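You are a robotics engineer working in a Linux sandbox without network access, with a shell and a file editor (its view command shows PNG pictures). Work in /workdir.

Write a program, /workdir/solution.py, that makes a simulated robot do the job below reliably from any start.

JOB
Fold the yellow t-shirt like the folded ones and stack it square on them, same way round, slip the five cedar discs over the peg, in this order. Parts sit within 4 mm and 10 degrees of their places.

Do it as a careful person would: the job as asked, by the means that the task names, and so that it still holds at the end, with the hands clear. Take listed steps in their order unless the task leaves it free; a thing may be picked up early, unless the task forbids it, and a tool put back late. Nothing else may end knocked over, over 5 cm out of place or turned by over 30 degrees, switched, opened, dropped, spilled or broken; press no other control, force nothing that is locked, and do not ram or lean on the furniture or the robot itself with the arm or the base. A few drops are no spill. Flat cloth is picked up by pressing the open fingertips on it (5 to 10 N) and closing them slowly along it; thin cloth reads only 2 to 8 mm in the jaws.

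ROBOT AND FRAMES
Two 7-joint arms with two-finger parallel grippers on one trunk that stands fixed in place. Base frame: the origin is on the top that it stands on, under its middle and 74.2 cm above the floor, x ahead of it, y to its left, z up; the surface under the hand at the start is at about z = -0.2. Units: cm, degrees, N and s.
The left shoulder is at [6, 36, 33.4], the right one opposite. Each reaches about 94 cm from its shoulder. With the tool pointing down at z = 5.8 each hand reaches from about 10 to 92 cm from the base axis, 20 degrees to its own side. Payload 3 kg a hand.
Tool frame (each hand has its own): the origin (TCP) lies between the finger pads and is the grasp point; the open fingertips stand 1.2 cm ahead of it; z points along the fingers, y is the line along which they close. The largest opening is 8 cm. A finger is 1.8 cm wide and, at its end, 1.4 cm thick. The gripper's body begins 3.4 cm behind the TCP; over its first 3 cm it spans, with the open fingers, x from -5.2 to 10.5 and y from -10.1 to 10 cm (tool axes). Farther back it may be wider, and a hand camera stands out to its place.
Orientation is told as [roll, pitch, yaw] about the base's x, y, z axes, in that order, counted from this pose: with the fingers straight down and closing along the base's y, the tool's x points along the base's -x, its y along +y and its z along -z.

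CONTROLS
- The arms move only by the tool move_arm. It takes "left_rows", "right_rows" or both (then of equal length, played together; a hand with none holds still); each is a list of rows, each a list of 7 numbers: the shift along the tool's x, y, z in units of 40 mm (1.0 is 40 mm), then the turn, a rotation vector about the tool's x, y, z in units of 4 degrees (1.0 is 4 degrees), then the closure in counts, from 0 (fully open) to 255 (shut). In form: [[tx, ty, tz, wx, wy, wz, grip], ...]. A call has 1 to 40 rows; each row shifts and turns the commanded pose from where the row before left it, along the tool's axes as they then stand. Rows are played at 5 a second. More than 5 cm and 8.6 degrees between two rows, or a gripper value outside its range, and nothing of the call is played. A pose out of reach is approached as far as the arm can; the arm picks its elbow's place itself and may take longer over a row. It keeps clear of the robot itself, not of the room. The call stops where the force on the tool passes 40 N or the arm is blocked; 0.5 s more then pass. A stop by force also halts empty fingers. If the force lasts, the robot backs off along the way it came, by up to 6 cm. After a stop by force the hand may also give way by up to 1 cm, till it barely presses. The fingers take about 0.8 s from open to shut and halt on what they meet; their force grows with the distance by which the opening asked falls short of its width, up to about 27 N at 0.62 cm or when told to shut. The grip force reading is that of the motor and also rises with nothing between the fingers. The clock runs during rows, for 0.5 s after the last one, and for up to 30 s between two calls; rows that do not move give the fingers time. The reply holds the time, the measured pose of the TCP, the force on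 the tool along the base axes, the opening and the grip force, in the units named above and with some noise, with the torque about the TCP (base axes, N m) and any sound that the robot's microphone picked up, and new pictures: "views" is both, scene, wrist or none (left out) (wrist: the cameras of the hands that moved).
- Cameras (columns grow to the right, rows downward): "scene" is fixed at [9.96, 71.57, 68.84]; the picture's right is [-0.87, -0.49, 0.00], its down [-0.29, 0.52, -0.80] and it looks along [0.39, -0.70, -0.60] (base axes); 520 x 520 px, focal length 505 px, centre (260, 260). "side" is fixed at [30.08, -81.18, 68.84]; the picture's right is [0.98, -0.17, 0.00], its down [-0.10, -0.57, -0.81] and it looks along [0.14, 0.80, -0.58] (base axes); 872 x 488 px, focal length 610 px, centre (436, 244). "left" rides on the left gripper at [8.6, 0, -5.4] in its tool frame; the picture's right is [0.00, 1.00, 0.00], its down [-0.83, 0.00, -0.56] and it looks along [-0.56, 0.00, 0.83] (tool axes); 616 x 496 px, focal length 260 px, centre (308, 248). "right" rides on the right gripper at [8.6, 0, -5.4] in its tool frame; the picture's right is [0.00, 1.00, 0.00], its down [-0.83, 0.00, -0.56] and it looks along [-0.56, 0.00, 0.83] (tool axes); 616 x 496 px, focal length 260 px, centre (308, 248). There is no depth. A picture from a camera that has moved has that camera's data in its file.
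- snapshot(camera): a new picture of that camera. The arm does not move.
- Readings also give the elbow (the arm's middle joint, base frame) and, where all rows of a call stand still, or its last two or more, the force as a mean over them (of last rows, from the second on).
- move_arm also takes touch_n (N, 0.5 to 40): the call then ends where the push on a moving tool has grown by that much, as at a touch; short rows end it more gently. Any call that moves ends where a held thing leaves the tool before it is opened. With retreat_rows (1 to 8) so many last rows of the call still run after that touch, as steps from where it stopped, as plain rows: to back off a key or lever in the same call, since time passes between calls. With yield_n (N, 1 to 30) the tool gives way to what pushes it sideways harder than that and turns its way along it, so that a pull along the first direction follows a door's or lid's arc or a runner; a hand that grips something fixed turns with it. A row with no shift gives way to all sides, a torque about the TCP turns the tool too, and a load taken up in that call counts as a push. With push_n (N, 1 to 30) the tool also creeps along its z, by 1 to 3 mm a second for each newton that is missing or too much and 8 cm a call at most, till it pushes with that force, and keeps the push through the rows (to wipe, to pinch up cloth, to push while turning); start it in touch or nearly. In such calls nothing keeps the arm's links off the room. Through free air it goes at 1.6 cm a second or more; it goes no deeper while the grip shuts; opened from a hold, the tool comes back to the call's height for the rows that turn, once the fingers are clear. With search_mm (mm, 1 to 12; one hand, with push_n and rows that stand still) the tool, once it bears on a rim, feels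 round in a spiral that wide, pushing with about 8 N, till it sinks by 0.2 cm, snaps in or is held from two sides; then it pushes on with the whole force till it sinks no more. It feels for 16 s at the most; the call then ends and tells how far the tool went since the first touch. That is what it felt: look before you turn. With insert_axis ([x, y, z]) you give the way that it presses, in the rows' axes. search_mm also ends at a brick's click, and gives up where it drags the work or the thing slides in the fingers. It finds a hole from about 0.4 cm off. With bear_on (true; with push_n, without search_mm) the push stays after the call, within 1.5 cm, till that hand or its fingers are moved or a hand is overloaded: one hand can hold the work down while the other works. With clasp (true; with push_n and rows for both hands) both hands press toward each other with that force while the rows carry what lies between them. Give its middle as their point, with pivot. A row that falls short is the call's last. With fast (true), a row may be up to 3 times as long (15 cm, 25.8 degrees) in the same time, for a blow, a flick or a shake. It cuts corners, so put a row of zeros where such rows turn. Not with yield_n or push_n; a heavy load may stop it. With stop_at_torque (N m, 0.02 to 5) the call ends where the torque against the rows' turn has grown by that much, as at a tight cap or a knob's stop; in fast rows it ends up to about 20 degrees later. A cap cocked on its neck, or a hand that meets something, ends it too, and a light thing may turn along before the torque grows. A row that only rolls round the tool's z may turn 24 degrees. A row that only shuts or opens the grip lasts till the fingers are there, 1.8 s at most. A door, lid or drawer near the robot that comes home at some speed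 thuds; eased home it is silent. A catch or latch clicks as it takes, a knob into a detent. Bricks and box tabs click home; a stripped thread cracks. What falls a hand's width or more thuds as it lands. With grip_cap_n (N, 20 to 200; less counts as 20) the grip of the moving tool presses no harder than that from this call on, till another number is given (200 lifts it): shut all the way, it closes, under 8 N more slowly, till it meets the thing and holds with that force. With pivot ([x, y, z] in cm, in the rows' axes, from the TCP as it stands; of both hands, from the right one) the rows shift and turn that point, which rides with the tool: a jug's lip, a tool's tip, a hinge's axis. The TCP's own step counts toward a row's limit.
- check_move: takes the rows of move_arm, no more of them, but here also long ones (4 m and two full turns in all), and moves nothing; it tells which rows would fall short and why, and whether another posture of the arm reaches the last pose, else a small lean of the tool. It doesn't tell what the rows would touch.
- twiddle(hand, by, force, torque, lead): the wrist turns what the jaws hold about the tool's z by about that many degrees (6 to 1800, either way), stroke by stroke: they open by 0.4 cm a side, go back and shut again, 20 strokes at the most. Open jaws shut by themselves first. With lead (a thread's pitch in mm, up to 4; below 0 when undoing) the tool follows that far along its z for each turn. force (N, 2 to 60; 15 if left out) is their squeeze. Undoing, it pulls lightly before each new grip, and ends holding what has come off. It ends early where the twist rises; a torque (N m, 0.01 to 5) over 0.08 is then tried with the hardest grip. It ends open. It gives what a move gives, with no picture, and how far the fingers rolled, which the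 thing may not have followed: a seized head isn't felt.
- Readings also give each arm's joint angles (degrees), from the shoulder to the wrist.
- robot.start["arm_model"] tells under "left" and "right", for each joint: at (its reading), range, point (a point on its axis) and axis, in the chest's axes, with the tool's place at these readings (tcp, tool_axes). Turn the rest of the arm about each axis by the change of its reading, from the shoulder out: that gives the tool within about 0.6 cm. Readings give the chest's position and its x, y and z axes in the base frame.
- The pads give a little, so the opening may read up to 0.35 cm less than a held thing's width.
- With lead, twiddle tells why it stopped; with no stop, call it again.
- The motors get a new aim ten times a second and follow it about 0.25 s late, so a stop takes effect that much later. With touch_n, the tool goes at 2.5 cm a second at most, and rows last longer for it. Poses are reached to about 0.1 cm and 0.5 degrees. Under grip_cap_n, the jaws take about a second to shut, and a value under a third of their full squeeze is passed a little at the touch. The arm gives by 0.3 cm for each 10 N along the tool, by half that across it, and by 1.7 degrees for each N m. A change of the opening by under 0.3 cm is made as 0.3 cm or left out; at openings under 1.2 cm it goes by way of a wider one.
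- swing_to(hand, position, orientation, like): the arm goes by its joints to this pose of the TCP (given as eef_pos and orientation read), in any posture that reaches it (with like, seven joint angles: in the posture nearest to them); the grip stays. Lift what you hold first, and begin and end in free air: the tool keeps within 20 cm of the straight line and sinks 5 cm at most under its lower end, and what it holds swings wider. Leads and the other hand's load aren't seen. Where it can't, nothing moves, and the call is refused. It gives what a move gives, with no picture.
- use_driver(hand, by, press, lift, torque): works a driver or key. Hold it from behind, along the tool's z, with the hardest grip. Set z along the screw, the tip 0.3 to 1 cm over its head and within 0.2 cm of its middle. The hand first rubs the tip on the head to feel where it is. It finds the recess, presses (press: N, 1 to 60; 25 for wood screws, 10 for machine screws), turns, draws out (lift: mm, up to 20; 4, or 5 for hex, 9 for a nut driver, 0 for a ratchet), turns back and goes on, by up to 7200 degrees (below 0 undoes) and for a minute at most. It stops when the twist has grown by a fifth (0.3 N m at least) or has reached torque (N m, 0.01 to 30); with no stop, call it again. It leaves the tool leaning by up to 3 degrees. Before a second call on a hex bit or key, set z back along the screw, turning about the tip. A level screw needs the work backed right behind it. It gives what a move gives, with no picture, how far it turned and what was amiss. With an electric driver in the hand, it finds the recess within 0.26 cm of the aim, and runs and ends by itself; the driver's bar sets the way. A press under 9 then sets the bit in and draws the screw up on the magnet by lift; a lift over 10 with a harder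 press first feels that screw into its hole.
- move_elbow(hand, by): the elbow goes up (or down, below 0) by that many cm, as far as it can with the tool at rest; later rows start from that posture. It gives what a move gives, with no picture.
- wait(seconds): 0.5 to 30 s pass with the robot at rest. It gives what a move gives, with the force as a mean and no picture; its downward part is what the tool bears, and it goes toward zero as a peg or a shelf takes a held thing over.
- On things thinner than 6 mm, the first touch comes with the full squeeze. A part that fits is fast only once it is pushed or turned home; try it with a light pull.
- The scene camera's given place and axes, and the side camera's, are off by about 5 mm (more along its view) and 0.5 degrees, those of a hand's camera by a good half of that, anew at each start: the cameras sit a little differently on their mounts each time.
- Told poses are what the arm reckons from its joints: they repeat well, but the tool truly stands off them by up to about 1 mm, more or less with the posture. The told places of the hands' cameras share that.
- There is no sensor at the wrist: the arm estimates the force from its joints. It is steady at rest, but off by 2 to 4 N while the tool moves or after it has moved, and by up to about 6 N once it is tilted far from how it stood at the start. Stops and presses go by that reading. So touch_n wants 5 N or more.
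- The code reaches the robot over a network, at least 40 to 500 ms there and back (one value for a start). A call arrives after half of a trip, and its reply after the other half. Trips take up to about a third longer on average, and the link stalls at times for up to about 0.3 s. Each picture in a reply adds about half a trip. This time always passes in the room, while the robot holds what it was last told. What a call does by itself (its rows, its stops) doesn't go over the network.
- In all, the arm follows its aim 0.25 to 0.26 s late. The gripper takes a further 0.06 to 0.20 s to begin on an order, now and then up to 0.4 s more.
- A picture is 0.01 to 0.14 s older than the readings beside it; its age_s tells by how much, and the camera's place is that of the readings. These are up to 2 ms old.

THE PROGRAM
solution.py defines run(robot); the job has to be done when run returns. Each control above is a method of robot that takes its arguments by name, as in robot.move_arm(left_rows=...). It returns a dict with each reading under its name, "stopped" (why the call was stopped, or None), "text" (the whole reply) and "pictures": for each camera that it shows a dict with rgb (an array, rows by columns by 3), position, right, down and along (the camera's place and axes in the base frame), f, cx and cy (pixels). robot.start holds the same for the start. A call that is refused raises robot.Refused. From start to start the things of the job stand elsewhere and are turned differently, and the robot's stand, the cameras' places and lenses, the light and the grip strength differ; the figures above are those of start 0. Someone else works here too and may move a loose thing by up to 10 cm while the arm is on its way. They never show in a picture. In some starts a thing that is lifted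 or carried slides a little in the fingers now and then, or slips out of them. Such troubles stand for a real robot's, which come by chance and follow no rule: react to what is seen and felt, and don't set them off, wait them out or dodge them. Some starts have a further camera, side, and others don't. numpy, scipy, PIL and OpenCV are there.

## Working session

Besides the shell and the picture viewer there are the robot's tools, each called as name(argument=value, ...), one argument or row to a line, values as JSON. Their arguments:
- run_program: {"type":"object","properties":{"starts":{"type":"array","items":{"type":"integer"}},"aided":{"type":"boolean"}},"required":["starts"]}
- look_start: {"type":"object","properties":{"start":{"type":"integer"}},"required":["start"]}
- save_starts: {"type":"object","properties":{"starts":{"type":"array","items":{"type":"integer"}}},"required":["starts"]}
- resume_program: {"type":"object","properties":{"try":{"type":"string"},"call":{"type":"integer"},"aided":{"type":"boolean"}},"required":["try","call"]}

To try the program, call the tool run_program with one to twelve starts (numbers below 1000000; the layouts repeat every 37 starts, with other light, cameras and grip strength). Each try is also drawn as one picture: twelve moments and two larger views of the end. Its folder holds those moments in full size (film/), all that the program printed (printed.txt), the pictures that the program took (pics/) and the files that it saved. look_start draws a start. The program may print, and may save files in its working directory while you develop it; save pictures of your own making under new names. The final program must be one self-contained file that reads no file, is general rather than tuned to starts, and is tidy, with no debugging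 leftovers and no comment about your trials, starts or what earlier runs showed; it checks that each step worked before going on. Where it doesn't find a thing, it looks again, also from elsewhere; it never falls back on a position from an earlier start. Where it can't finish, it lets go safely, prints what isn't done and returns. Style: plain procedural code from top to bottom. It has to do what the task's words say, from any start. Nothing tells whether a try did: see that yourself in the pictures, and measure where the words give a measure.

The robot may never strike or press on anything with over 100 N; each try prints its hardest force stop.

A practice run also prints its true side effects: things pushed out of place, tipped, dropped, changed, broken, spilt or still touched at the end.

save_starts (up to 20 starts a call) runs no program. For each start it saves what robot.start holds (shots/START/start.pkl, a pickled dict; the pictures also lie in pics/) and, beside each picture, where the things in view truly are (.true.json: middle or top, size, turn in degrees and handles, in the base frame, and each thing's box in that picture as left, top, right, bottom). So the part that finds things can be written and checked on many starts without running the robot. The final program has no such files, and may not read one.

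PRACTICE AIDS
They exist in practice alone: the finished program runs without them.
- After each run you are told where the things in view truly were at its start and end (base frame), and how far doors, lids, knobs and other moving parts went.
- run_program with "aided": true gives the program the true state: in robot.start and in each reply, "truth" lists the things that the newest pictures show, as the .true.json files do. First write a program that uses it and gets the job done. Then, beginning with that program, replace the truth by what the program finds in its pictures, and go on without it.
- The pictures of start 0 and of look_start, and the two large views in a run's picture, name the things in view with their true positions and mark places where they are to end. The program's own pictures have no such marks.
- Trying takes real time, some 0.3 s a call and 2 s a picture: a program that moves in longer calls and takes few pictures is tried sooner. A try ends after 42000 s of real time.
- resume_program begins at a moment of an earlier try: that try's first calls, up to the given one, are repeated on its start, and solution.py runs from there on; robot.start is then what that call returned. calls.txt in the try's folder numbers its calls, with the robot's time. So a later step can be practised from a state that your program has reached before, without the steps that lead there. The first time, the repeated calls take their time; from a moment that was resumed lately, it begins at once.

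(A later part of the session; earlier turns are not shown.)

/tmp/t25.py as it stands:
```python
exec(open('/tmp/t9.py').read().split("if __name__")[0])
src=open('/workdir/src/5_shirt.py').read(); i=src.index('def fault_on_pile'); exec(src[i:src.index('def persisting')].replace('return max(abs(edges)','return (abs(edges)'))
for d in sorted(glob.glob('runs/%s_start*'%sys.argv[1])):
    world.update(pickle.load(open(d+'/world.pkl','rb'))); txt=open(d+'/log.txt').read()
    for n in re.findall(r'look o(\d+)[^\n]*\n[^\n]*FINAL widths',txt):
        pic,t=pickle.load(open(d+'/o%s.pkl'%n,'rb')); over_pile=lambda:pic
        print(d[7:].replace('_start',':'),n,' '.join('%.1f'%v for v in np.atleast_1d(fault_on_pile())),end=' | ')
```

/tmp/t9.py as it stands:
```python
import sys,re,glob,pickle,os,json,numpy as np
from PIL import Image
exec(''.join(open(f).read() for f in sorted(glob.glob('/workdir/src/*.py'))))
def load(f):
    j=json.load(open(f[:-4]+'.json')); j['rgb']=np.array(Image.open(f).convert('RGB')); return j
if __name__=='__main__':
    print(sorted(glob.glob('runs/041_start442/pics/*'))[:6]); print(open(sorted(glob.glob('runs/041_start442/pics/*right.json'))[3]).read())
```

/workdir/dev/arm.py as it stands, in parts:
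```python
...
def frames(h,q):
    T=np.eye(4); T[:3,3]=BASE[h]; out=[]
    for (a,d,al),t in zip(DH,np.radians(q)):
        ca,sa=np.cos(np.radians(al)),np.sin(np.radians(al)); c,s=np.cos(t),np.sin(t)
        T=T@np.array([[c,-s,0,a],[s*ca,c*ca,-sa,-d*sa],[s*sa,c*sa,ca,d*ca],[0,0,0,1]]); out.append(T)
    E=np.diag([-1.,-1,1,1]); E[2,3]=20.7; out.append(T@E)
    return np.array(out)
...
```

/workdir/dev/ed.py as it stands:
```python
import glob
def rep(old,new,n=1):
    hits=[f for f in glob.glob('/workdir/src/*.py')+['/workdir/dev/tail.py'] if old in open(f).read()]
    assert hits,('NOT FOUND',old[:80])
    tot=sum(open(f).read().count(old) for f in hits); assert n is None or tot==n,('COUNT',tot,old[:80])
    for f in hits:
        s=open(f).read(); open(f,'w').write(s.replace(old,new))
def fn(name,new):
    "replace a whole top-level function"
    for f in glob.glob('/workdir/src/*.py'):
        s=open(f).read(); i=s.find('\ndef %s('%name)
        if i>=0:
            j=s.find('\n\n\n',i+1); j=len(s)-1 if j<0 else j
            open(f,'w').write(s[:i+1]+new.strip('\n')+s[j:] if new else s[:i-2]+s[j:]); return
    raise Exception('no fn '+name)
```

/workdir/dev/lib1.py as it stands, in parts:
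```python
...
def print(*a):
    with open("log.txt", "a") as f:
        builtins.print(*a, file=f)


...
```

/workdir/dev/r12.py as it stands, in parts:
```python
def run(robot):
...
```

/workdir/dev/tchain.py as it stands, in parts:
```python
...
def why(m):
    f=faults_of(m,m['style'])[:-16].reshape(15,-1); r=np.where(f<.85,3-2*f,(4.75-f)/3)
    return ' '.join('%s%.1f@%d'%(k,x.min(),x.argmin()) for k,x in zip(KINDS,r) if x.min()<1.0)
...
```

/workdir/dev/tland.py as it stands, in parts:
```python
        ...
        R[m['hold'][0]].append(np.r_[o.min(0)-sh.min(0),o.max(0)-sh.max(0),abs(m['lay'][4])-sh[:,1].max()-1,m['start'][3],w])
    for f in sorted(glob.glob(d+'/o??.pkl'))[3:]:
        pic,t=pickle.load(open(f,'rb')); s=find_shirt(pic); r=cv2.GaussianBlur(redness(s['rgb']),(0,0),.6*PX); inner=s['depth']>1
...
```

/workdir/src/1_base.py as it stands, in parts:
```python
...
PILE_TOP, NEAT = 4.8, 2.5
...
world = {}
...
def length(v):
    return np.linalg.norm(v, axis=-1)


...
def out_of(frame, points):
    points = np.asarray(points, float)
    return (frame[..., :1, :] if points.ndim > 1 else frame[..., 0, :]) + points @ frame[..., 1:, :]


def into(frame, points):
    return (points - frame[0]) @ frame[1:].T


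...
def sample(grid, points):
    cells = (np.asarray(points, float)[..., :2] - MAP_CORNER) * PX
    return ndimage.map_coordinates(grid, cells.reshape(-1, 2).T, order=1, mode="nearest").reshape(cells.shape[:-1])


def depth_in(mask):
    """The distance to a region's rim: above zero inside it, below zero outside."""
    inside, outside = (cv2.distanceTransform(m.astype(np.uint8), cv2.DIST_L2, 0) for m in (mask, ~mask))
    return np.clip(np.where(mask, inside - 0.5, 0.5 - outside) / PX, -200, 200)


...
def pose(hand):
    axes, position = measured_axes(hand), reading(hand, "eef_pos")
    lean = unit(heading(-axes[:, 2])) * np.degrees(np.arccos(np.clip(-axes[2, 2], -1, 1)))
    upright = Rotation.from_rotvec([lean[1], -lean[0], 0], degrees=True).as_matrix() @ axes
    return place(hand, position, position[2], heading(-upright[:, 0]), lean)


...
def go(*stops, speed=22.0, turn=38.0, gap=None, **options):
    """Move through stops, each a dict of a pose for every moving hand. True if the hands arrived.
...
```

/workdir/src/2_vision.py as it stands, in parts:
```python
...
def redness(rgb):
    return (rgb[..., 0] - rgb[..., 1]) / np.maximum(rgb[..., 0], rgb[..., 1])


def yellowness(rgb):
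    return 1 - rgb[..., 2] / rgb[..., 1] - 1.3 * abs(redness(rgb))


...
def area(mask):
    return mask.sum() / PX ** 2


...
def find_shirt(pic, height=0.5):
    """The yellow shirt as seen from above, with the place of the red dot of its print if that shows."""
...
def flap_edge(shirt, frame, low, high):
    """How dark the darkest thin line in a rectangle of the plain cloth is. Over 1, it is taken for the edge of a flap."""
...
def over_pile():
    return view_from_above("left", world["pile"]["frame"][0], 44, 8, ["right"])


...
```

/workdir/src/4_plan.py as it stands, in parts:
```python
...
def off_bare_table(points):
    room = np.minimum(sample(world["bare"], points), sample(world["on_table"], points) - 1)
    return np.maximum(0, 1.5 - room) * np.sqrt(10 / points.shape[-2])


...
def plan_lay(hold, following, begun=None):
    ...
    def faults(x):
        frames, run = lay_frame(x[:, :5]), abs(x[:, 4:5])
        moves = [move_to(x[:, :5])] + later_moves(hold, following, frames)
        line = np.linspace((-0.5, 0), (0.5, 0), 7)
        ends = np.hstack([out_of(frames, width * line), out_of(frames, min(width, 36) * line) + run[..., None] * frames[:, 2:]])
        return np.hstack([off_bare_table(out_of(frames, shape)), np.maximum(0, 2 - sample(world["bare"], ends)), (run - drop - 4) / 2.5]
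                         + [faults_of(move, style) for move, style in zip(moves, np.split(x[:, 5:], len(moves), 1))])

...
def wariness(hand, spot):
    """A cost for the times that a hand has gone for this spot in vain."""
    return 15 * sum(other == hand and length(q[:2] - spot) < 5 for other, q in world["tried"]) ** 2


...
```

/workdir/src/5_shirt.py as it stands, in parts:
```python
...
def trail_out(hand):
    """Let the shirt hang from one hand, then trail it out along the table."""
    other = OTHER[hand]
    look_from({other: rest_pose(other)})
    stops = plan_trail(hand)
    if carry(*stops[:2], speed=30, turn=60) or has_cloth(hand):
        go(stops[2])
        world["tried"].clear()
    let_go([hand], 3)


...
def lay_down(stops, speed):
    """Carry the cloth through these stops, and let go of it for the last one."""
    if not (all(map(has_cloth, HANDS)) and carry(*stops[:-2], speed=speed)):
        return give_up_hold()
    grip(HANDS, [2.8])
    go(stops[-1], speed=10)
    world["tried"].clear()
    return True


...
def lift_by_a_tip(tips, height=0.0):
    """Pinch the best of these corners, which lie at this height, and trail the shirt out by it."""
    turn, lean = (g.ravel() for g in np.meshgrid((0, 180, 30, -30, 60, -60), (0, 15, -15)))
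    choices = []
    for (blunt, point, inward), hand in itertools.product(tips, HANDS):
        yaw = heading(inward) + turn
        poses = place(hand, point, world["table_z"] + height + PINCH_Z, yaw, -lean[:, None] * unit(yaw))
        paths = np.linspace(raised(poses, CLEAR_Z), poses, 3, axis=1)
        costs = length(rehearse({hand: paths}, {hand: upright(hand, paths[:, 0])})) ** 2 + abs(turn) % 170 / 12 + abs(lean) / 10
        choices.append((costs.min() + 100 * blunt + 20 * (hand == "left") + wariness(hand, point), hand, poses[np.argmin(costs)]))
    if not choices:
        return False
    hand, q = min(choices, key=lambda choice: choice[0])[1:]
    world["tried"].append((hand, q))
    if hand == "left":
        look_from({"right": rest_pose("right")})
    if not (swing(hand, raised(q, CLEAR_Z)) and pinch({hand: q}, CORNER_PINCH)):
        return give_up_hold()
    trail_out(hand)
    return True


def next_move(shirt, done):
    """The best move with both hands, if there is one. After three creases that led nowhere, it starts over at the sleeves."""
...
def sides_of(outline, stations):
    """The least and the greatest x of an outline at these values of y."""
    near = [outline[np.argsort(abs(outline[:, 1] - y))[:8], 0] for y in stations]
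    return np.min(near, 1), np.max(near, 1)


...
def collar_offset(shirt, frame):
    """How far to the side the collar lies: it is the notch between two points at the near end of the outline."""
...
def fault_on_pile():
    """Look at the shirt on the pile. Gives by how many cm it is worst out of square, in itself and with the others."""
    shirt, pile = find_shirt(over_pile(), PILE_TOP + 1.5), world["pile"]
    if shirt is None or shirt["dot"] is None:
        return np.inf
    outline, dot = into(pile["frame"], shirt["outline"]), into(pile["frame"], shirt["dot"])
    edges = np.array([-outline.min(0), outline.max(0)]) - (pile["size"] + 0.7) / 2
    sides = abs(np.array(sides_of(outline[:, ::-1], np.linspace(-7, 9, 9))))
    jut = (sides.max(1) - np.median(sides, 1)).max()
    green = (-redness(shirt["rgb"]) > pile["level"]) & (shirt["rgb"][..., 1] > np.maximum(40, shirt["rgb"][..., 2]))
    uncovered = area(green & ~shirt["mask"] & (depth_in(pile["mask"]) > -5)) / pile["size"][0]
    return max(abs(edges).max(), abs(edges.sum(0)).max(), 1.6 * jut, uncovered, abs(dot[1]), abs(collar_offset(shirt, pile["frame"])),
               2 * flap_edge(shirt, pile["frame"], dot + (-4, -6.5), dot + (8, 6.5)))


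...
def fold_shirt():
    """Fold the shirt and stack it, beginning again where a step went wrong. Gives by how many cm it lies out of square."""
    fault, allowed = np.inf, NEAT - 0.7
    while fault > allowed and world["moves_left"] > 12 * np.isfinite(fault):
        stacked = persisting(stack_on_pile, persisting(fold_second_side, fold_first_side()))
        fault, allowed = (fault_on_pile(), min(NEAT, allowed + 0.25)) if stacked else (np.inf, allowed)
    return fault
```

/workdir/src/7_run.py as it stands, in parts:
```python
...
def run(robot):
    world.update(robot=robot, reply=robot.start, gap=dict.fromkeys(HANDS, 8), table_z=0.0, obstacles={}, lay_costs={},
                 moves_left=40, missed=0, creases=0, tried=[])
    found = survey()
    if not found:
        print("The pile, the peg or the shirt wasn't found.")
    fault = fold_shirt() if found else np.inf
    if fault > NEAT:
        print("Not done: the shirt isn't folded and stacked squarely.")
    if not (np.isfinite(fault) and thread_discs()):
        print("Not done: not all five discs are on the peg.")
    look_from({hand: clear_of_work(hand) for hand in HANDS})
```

View /workdir/view/a47.jpg

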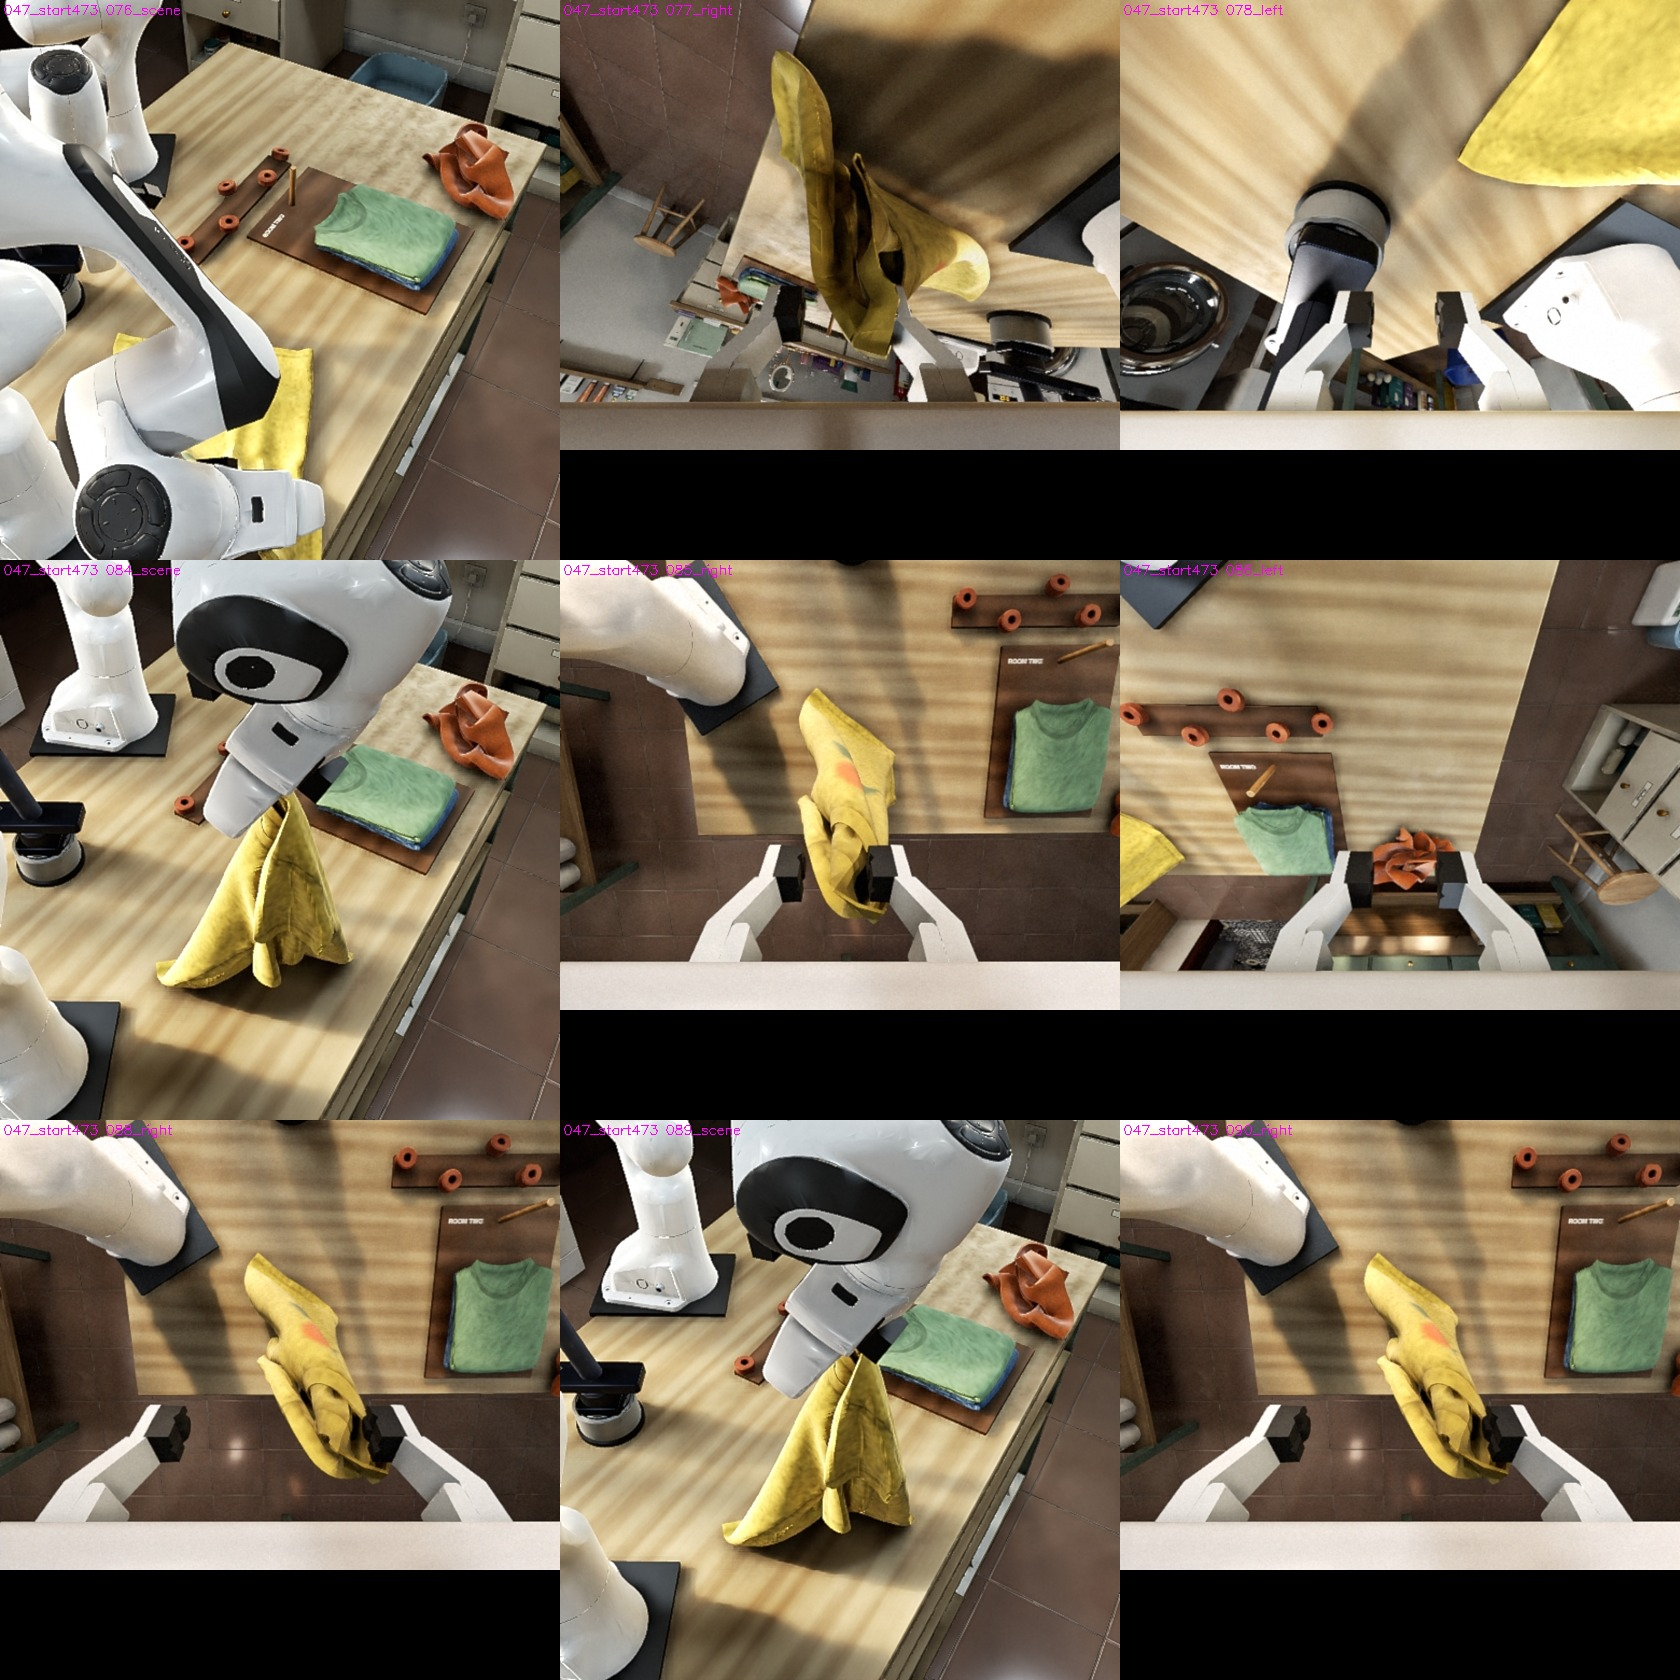

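```bash
cd /workdir; cat > /tmp/t37.py <<'EOF'
import sys; sys.path.insert(0,'/tmp')
from t9 import *
def snag(pic):
    f,cx,cy=pic['f'],pic['cx'],pic['cy']
    rgb=pic['rgb'][int(cy+0.33*f):int(cy+0.6*f),int(cx-0.6*f):int(cx+0.6*f)].astype(np.float32)
    rgb=cv2.GaussianBlur(rgb,(0,0),1.5)+4
    return np.mean((yellowness(rgb)>0.3)&(rgb[...,1]>25))
out=[]
for r in sorted(glob.glob('runs/04[0-6]_start*')):
    for f in sorted(glob.glob(r+'/o??.pkl')):
        pic=pickle.load(open(f,'rb'))[0]
        out.append((snag(pic),f,pic['rgb'][::2,::2,::-1].copy()))
out.sort(key=lambda o:-o[0]); print(len(out)); ims=[]
for v,f,im in out[:24]:
    im=cv2.resize(im,(300,240)); cv2.putText(im,'%s %.3f'%(f[6:-4].replace('_start',':'),v),(2,14),0,0.5,(255,0,255),1); ims.append(im)
cv2.imwrite('view/snag.jpg',np.vstack([np.hstack(ims[i:i+6]) for i in range(0,24,6)]))
EOF
python3 /tmp/t37.py
```

```text
1008
```

View /workdir/view/snag.jpg

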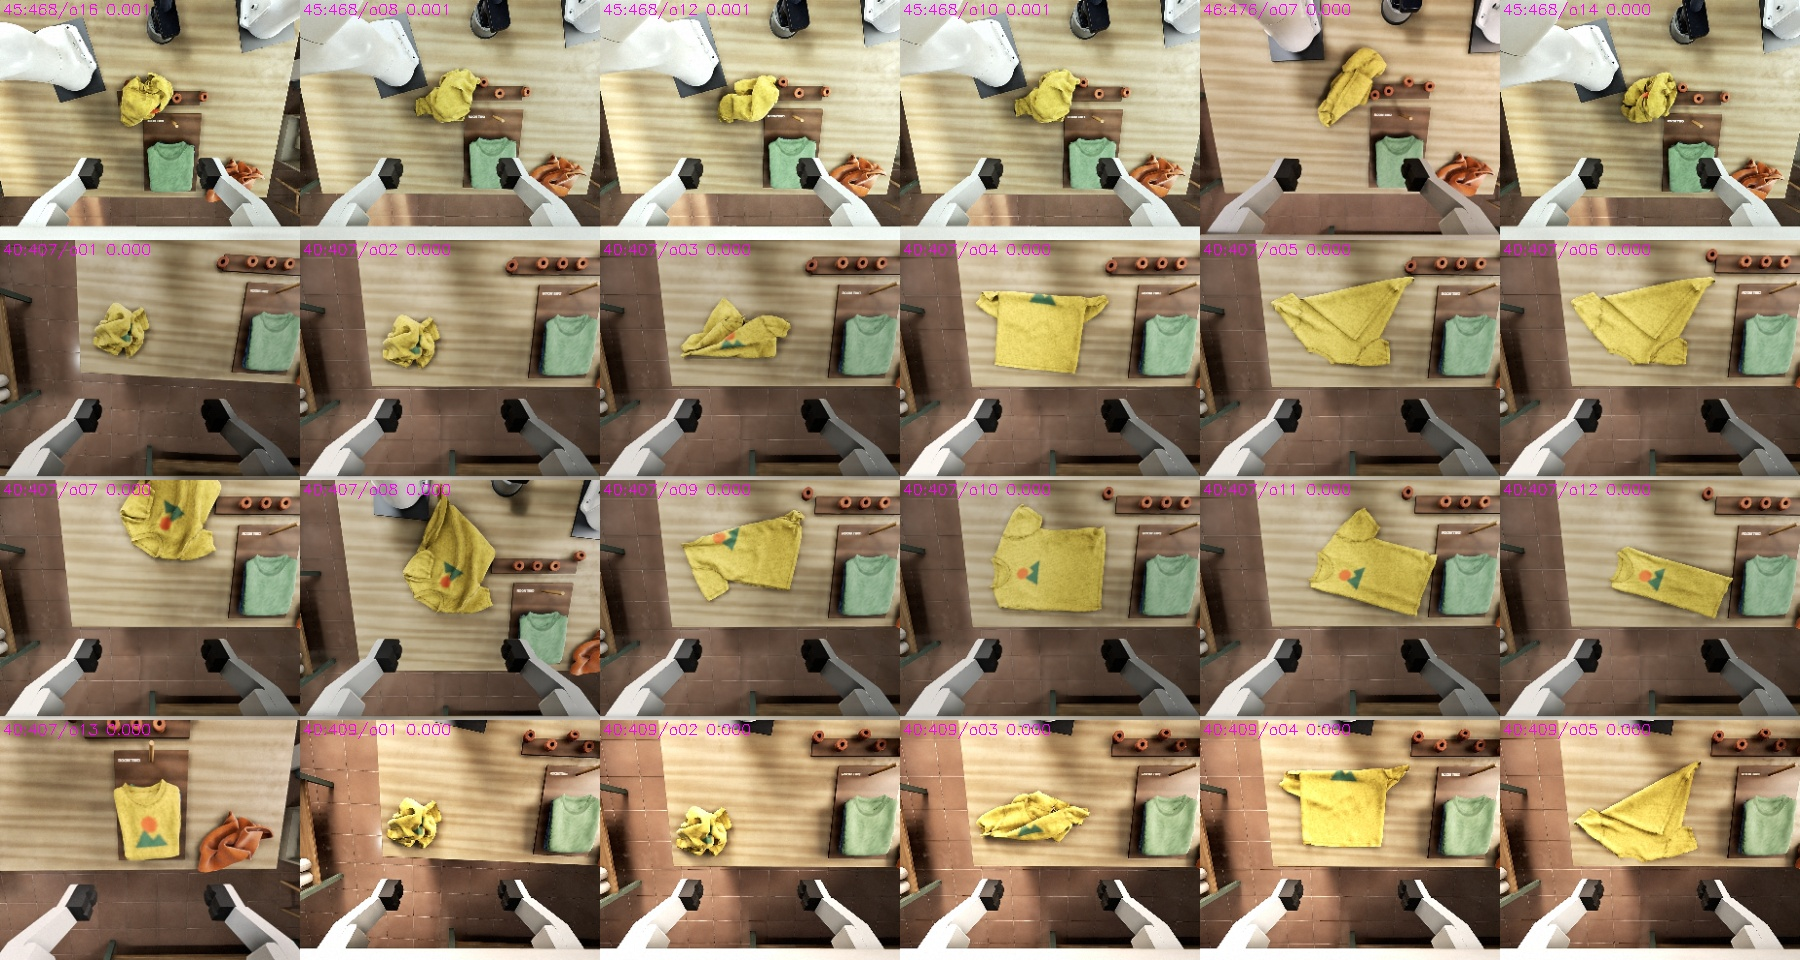

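```bash
cd /workdir; cat > /tmp/e.py <<'EOF'
exec(open('dev/ed.py').read())
rep('''        ends = np.hstack([out_of(frames, width * line), out_of(frames, min(width, 36) * line) + run[..., None] * frames[:, 2:]])
        return np.hstack([off_bare_table(out_of(frames, shape)), np.maximum(0, 2 - sample(world["bare"], ends)), (run - drop - 4) / 2.5]
''','''        swept = np.hstack([out_of(frames, across * line) + share * run[..., None] * frames[:, 2:]
                           for share, across in ((0, width), (0.5, 24), (1, min(width, 36)))])
        return np.hstack([off_bare_table(out_of(frames, shape)), np.maximum(0, 2 - sample(world["bare"], swept)), (run - drop - 4) / 2.5]
''')
rep('''        go(stops[2])
        world["tried"].clear()
''','''        go(stops[2])
        world.update(tried=[], last_tip=pose(hand)[:2])
''')
rep('''    go(stops[-1], speed=10)
    world["tried"].clear()
''','''    go(stops[-1], speed=10)
    world.update(tried=[], last_tip=np.inf)
''')
rep('''    """Pinch the best of these corners, which lie at this height, and trail the shirt out by it."""
''','''    """Pinch the best of these corners, which lie at this height, and trail the shirt out by it.

    After a trail, the best is far from where the shirt was held, as that hung lowest."""
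''')
rep('''        choices.append((costs.min() + 100 * blunt + 20 * (hand == "left") + wariness(hand, point), hand, poses[np.argmin(costs)]))
''','''        costs += 100 * blunt + 40 * (hand == "left") + wariness(hand, point) + 2 * max(0, 30 - length(point - world["last_tip"]))
        choices.append((costs.min(), hand, poses[np.argmin(costs)]))
''')
rep('''moves_left=40, missed=0, creases=0, tried=[])''','''moves_left=60, missed=0, creases=0, tried=[], last_tip=np.inf)''')
rep('''world["moves_left"] > 12 * np.isfinite(fault):''','''world["moves_left"] > 20 * (fault <= NEAT) + 5 * np.isfinite(fault):''')
rep('''    green = (-redness(shirt["rgb"]) > pile["level"])''','''    inset = (pile["size"][1] + 0.7) / 2 - abs(np.array(sides_of(outline, np.linspace(-7, 9, 9)))).min()
    green = (-redness(shirt["rgb"]) > pile["level"])''')
rep('''               2 * flap_edge(shirt, pile["frame"], dot + (-4, -6.5), dot + (8, 6.5)))''','''               1.5 * flap_edge(shirt, pile["frame"], dot + (-4, -6.5), dot + (8, 6.5)), inset)''')
rep('''    inset = (pile["size"][1] + 0.7) / 2 - abs(np.array(sides_of(outline, np.linspace(-7, 9, 9)))).min()
''','''    inset = (pile["size"][1] + 0.7) / 2 - sides.min()
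''')
EOF
python3 /tmp/e.py; python3 /tmp/t25.py '04[1256]' | tr '|' '\n' | awk 'NF>5{m=0; for(i=3;i<NF;i++) if($i>m) m=$i; print $1,$2,m,$NF}' | sort -k4 -n | tail -22 | tr '\n' ';'
```

```text
5:463 09 1.8 1.8;6:477 10 2.2 1.8;6:479 17 1.6 1.8;2:448 08 1.5 1.9;2:450 15 2.0 1.9;5:458 25 1.2 1.9;6:475 09 1.2 1.9;1:445 21 1.6 2.0;2:442 09 3.0 2.0;6:478 09 0.8 2.0;2:455 09 1.6 2.1;2:456 09 1.8 2.1;6:471 16 1.8 2.1;2:449 08 1.9 2.3;2:453 20 1.8 2.3;5:466 09 2.4 2.3;5:467 12 2.3 2.3;2:452 11 2.4 2.4;6:469 13 2.6 2.4;1:445 11 2.3 2.5;2:453 09 2.9 2.7;6:469 21 2.0 3.4;
```

```bash
cd /workdir; cat > /tmp/e.py <<'EOF'
exec(open('dev/ed.py').read())
fn('fault_on_pile','''def fault_on_pile():
    """Look at the shirt on the pile. Gives by how many cm it is worst out of square, in itself and with the others."""
    shirt, pile = find_shirt(over_pile(), PILE_TOP + 1.5), world["pile"]
    if shirt is None or shirt["dot"] is None:
        return np.inf
    frame, half = pile["frame"], (pile["size"] + 0.7) / 2
    outline, dot = into(frame, shirt["outline"]), into(frame, shirt["dot"])
    edges = np.array([-outline.min(0), outline.max(0)]) - half
    sides = abs(np.array(sides_of(outline[:, ::-1], np.linspace(-7, 9, 9))))
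    jut, inset = (sides.max(1) - np.median(sides, 1)).max(), half[1] - sides.min()
    green = (-redness(shirt["rgb"]) > pile["level"]) & (shirt["rgb"][..., 1] > np.maximum(40, shirt["rgb"][..., 2]))
    uncovered = area(green & ~shirt["mask"] & (depth_in(pile["mask"]) > -5)) / pile["size"][0]
    return max(abs(edges).max(), abs(edges.sum(0)).max(), 1.6 * jut, 0.8 * inset, uncovered, abs(dot[1]),
               abs(collar_offset(shirt, frame)), 1.5 * flap_edge(shirt, frame, dot + (-4, -6.5), dot + (8, 6.5)))
''')
EOF
python3 /tmp/e.py; cat > /tmp/t38.py <<'EOF'
exec(open('/workdir/dev/tchain.py').read().split("\nif __name__")[0])
for x in sys.argv[1:]:
    r,s,n=x.split(':'); d='/workdir/runs/%s_start%s'%(r,s)
    world.update(pickle.load(open(d+'/world.pkl','rb')),tried=[],creases=0,missed=0); world['lay_costs']={}
    sh=find_shirt(pickle.load(open(d+'/o%02d.pkl'%int(n),'rb'))[0])
    m=next_move(sh,['sleeves','diagonal','edge']); o=pickle.load(open(d+'/m%02d.pkl'%int(n),'rb'))
    print(x,o['hold'],round(o['cost']),o['lay'].round(),'->',m and (m['hold'],round(m['cost']),m['lay'].round(),why(m)),flush=True)
EOF
(python3 /tmp/t38.py 046:472:35 046:472:06 045:458:22 & python3 /tmp/t38.py 045:468:29 046:473:10 045:458:21; wait)
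```

```text
045:468:29 ('crease', -1, -1) 90 [ 49. -41.  75.  39.  33.] -> (('crease', -1, -1), 90, array([ 49., -41.,  75.,  39.,  33.]), 'Ltip0.9@14')
046:473:10 ('crease', 1, 1) 37 [ 44.  -1. 148.  40.  29.] -> (('crease', 1, 1), 37, array([ 44.,  -1., 148.,  40.,  29.]), '')
046:472:35 ('edge', 1, 1) 68 [ 35. -16. 155.  39. -37.] -> (('diagonal', 1, 1), 11, array([ 20., -44.,  89.,  52., -31.]), 'Ltip1.0@14')
045:458:21 ('edge', 1, -1) 71 [ 16. -39.  74.  39. -35.] -> (('edge', 1, -1), 71, array([ 16., -39.,  74.,  39., -35.]), 'Rbent0.3@2')
046:472:06 ('crease', -1, -1) 40 [ 52. -39.  78.  41.  33.] -> (('crease', -1, -1), 40, array([ 52., -39.,  78.,  41.,  33.]), 'Ltip0.9@14')
045:458:22 ('crease', -1, -1) 140 [ 46. -42.  76.  40.  29.] -> (('crease', -1, -1), 140, array([ 46., -42.,  76.,  40.,  29.]), 'Ltip0.9@14 Rtip0.9@14')
```

```bash
cd /workdir; for s in 471 469 479; do echo == $s; sed -n '/FINAL fault/,$p' runs/046_start$s/log.txt | tac | sed '/FINAL fault/q' | tac | grep -n -B3 -A4 "thud\|went since\|grip_centred False\|force on" | cut -c1-200 | head -42; done
```

```text
== 471
84-[1098.5 6813]    discs [[25.3, 27.5]] err []
85-[1109.5 6823]    touch True z 2.00 [25.3, 27.66] [0.3, 1.7, 1.0] 5.6
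86-[1110.6 6825]    lower 0.89 5.6 [25.3, 27.5, 1.8, 18.1, -0.1, -0.0]  
87:[1122.6 6844]    remark: ['stopped in row 10 (right hand): the force on the tool passed its limit at 48 N (the readings are from after the stop)'] [8.0, 3.47] []
88-[1122.6 6844]    touch True z 1.60 [37.96, -9.94] [0.5, 1.8, 0.2] 3.47
89-[1126.2 6849]    fetch_disc True [8.0, 5.56]
90-[1132.6 6855]    discs [[38.3, -9.9]] err []
91-[1143.0 6865]    touch False z 1.40 [38.29, -9.88] [1.1, 1.6, 0.3] 6.46
92-[1143.0 6865]    lower 0.20 6.5 [38.3, -9.9, 1.1, 129.5, 0.2, 0.3]  
93-[1149.2 6872]    grip_centred True [8.0, 3.53]
94:[1151.2 6875]    remark: ['heard: thud', 'stopped in row 6 (right hand): the held thing left the tool'] [8.0, 0.0] [[-97, -39, -3, 150, -2, 69, 2], [76, 6, -27, 145, 6, 30, -16]]
95-[1151.2 6875]    GO FAILED {'right': ([33.5, 15.8, 11.7, 107.0, 0.0, 0.0], [36.8, -2.1, 13.6, 59.7, 0.1, 0.6], 3.4, [12.3, -26.4, 64.0])}
96-[1154.0 6877]    slip_over_peg False [8.0, 5.62]
97-[1158.1 6883]    discs [[38.2, -7.0]] err []
98-[1160.8 6887]    find_peg [33.64, 15.69, 9.3]
== 469
23-[932.6 7335]    touch True z 11.05 [31.56, 17.83] [-0.8, 0.5, 1.7] 3.52
24-[935.0 7341]    closed [3.52]
25-[936.5 7345]    touch True z 11.02 [31.56, 17.86] [-0.6, 0.5, 1.7] 3.52
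26:[943.5 7385]    remark: ['the right tool went since the first touch: [0.25, -0.39, -1.68]', 'stopped in row 8 (right hand): it sank and bears again, or is held from two sides'] [7.98, 3.46] [[-97, 
27-[943.5 7385]    closed [3.46]
28-[944.9 7390]    touch True z 9.33 [31.8, 17.45] [-0.1, 1.2, 1.1] 3.46
29-[946.3 7394]    touch True z 9.32 [31.8, 17.44] [0.1, 0.7, 1.3] 3.46
30-[947.7 7399]    touch True z 9.31 [31.8, 17.44] [0.1, 0.8, 1.1] 3.46
--
52-[1032.1 7502]    touch True z 11.05 [31.74, 17.88] [-0.7, 0.1, 1.7] 3.46
53-[1034.5 7508]    closed [3.46]
54-[1035.9 7512]    touch True z 11.04 [31.79, 17.9] [-1.2, 0.1, 0.9] 3.46
55:[1052.6 7566]    remark: ['the right tool went since the first touch: [-0.01, -0.6, -4.88]', 'stopped in row 8 (right hand): it sank and bears again, or is held from two sides'] [7.98, 3.46] [[-97,
56-[1052.6 7566]    closed [3.46]
57-[1055.1 7572]    slip_over_peg True [7.98, 5.56]
58-[1060.7 7579]    find_peg [30.77, 17.89, 8.84]
59-[1060.7 7579]    discs [[21.5, 11.6], [21.0, 24.9], [30.7, 17.6], [17.9, 18.1]] err []
--
71-[1120.1 7662]    touch True z 10.91 [31.74, 17.8] [-2.2, 1.1, 1.4] 3.46
72-[1122.5 7672]    closed [3.46]
73-[1123.8 7677]    touch True z 10.88 [31.75, 17.79] [-1.4, 0.0, 1.9] 3.46
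74:[1129.5 7700]    remark: ['the right tool went since the first touch: [-0.02, -0.07, -4.73]', 'stopped in row 8 (right hand): it sank and bears again, or is held from two sides'] [7.98, 3.46] [[-97
75-[1129.5 7700]    closed [3.46]
76-[1132.1 7710]    slip_over_peg True [7.98, 5.56]
77-[1137.8 7717]    find_peg [30.71, 18.02, 8.84]
78-[1137.8 7717]    discs [[21.0, 25.0], [30.7, 17.8], [17.9, 18.1]] err []
--
87-[1172.8 7760]    discs [[42.3, -7.4], [22.4, 25.1]] err []
88-[1184.0 7769]    touch False z 1.32 [42.34, -7.33] [-0.8, 1.0, 0.6] 6.5
89-[1184.0 7769]    lower 0.12 6.5 [42.3, -7.3, 0.6, 130.2, -0.2, 0.1]  
90:[1194.7 7784]    grip_centred False [7.98, 5.35]
91-[1199.2 7789]    discs [[40.2, -9.2], [20.9, 25.3]] err []
92-[1201.4 7791]    find_peg [30.71, 18.03, 8.84]
93-[1204.8 7794]    find_peg [31.09, 17.36, 8.84]
94-[1206.3 7796]    find_peg [31.15, 17.32, 8.84]
--
110-[1278.9 7883]    touch True z 10.96 [31.68, 18.16] [-1.2, 1.3, 0.1] 3.46
111-[1281.3 7896]    closed [3.46]
112-[1282.8 7903]    touch True z 10.95 [31.68, 18.23] [-0.7, 0.8, -0.3] 3.46
113:[1300.2 7991]    remark: ['the right tool went since the first touch: [0.08, -0.11, 0.0]'] [7.98, 3.46] []
114-[1300.2 7991]    closed [3.46]
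115-[1308.8 8007]    touch True z 1.42 [40.07, -6.94] [-0.3, 0.3, 0.9] 3.46
== 479
17-[632.8 5560]    discs [[48.0, -14.2], [25.9, 9.1], [27.5, 2.8]] err []
18-[643.2 5570]    touch False z 1.40 [48.01, -14.15] [1.6, 0.6, 0.4] 6.46
19-[643.2 5570]    lower 0.20 6.5 [48.0, -14.2, 1.1, 119.2, 0.1, -0.3]  
20:[652.5 5578]    grip_centred False [7.94, 6.47]
21-[657.3 5582]    discs [[43.9, -6.4], [28.0, -3.7], [26.6, 2.8], [25.2, 9.2]] err []
22-[659.5 5585]    find_peg [34.35, 10.07, 9.27]
23-[659.5 5585]    discs [[26.7, 2.8], [43.7, -5.8], [28.0, -3.7], [25.4, 9.3], [22.4, 19.1]] err []
24-[659.5 5586] plan_grasp ('right', [43.9, -6.4, 1.3, 114.0, -0.0, 0.0], 2.3)  
--
55-[790.2 5775]    touch True z 10.93 [35.11, 10.12] [0.6, 1.3, -0.8] 3.5
56-[792.6 5783]    closed [3.48]
57-[793.9 5787]    touch True z 10.82 [35.07, 10.21] [0.7, 0.2, -0.4] 3.48
58:[797.7 5809]    remark: ['the right tool went since the first touch: [-0.02, -0.16, -1.44]', 'stopped in row 8 (right hand): it sank and bears again, or is held from two sides'] [7.94, 3.48] [[-97,
59-[797.7 5809]    closed [3.48]
60-[799.1 5814]    touch True z 9.33 [35.04, 9.98] [1.1, -1.5, -1.0] 3.48
61-[800.5 5819]    touch True z 9.31 [35.05, 9.97] [0.9, -1.5, -0.8] 3.48
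62-[801.9 5824]    touch True z 9.31 [35.05, 9.96] [0.8, -1.2, -0.8] 3.48
--
84-[884.7 5929]    touch True z 11.01 [35.03, 10.37] [1.2, 0.2, 0.6] 3.56
85-[887.1 5939]    closed [3.56]
86-[888.2 5943]    touch True z 10.98 [35.03, 10.42] [1.7, 0.1, 0.9] 3.56
87:[897.6 5982]    remark: ['the right tool went since the first touch: [-0.05, -0.5, -4.8]', 'stopped in row 8 (right hand): it sank and bears again, or is held from two sides'] [7.94, 3.56] [[-97, -
88-[897.6 5982]    closed [3.56]
89-[900.3 5991]    slip_over_peg True [7.94, 5.56]
90-[905.4 5997]    find_peg [34.12, 10.47, 9.27]
91-[908.9 6001]    find_peg [34.22, 10.29, 9.27]
--
110-[982.2 6094]    touch True z 10.96 [34.91, 10.47] [1.6, 0.4, 0.1] 3.55
111-[984.6 6104]    closed [3.55]
112-[986.1 6109]    touch True z 10.83 [34.92, 10.56] [0.7, 0.9, -0.5] 3.53
113:[990.2 6150]    remark: ['the right tool went since the first touch: [-0.08, -0.07, -0.71]', 'stopped in row 8 (right hand): it sank and bears again, or is held from two sides'] [7.94, 3.5] [[-97,
114-[990.2 6150]    closed [3.5]
115-[991.6 6156]    touch True z 9.95 [34.81, 10.45] [0.9, -0.7, 0.4] 3.5
116-[992.9 6161]    touch True z 9.95 [34.81, 10.45] [0.8, -0.8, 0.3] 3.5
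117-[994.2 6166]    touch True z 9.95 [34.81, 10.44] [0.6, -1.2, 0.3] 3.5
--
147-[1107.4 6304]    touch True z 10.94 [35.0, 10.81] [0.5, 0.3, 0.6] 3.53
148-[1109.8 6316]    closed [3.53]
149-[1111.4 6322]    touch True z 10.78 [34.95, 10.89] [1.0, 0.0, 0.6] 3.5
150:[1119.9 6371]    remark: ['the right tool went since the first touch: [-0.17, -0.65, -2.21]', 'stopped in row 8 (right hand): it sank and bears again, or is held from two sides'] [7.94, 3.48] [[-9
151-[1119.9 6371]    closed [3.48]
152-[1122.3 6376]    slip_over_peg True [7.94, 5.58]
```

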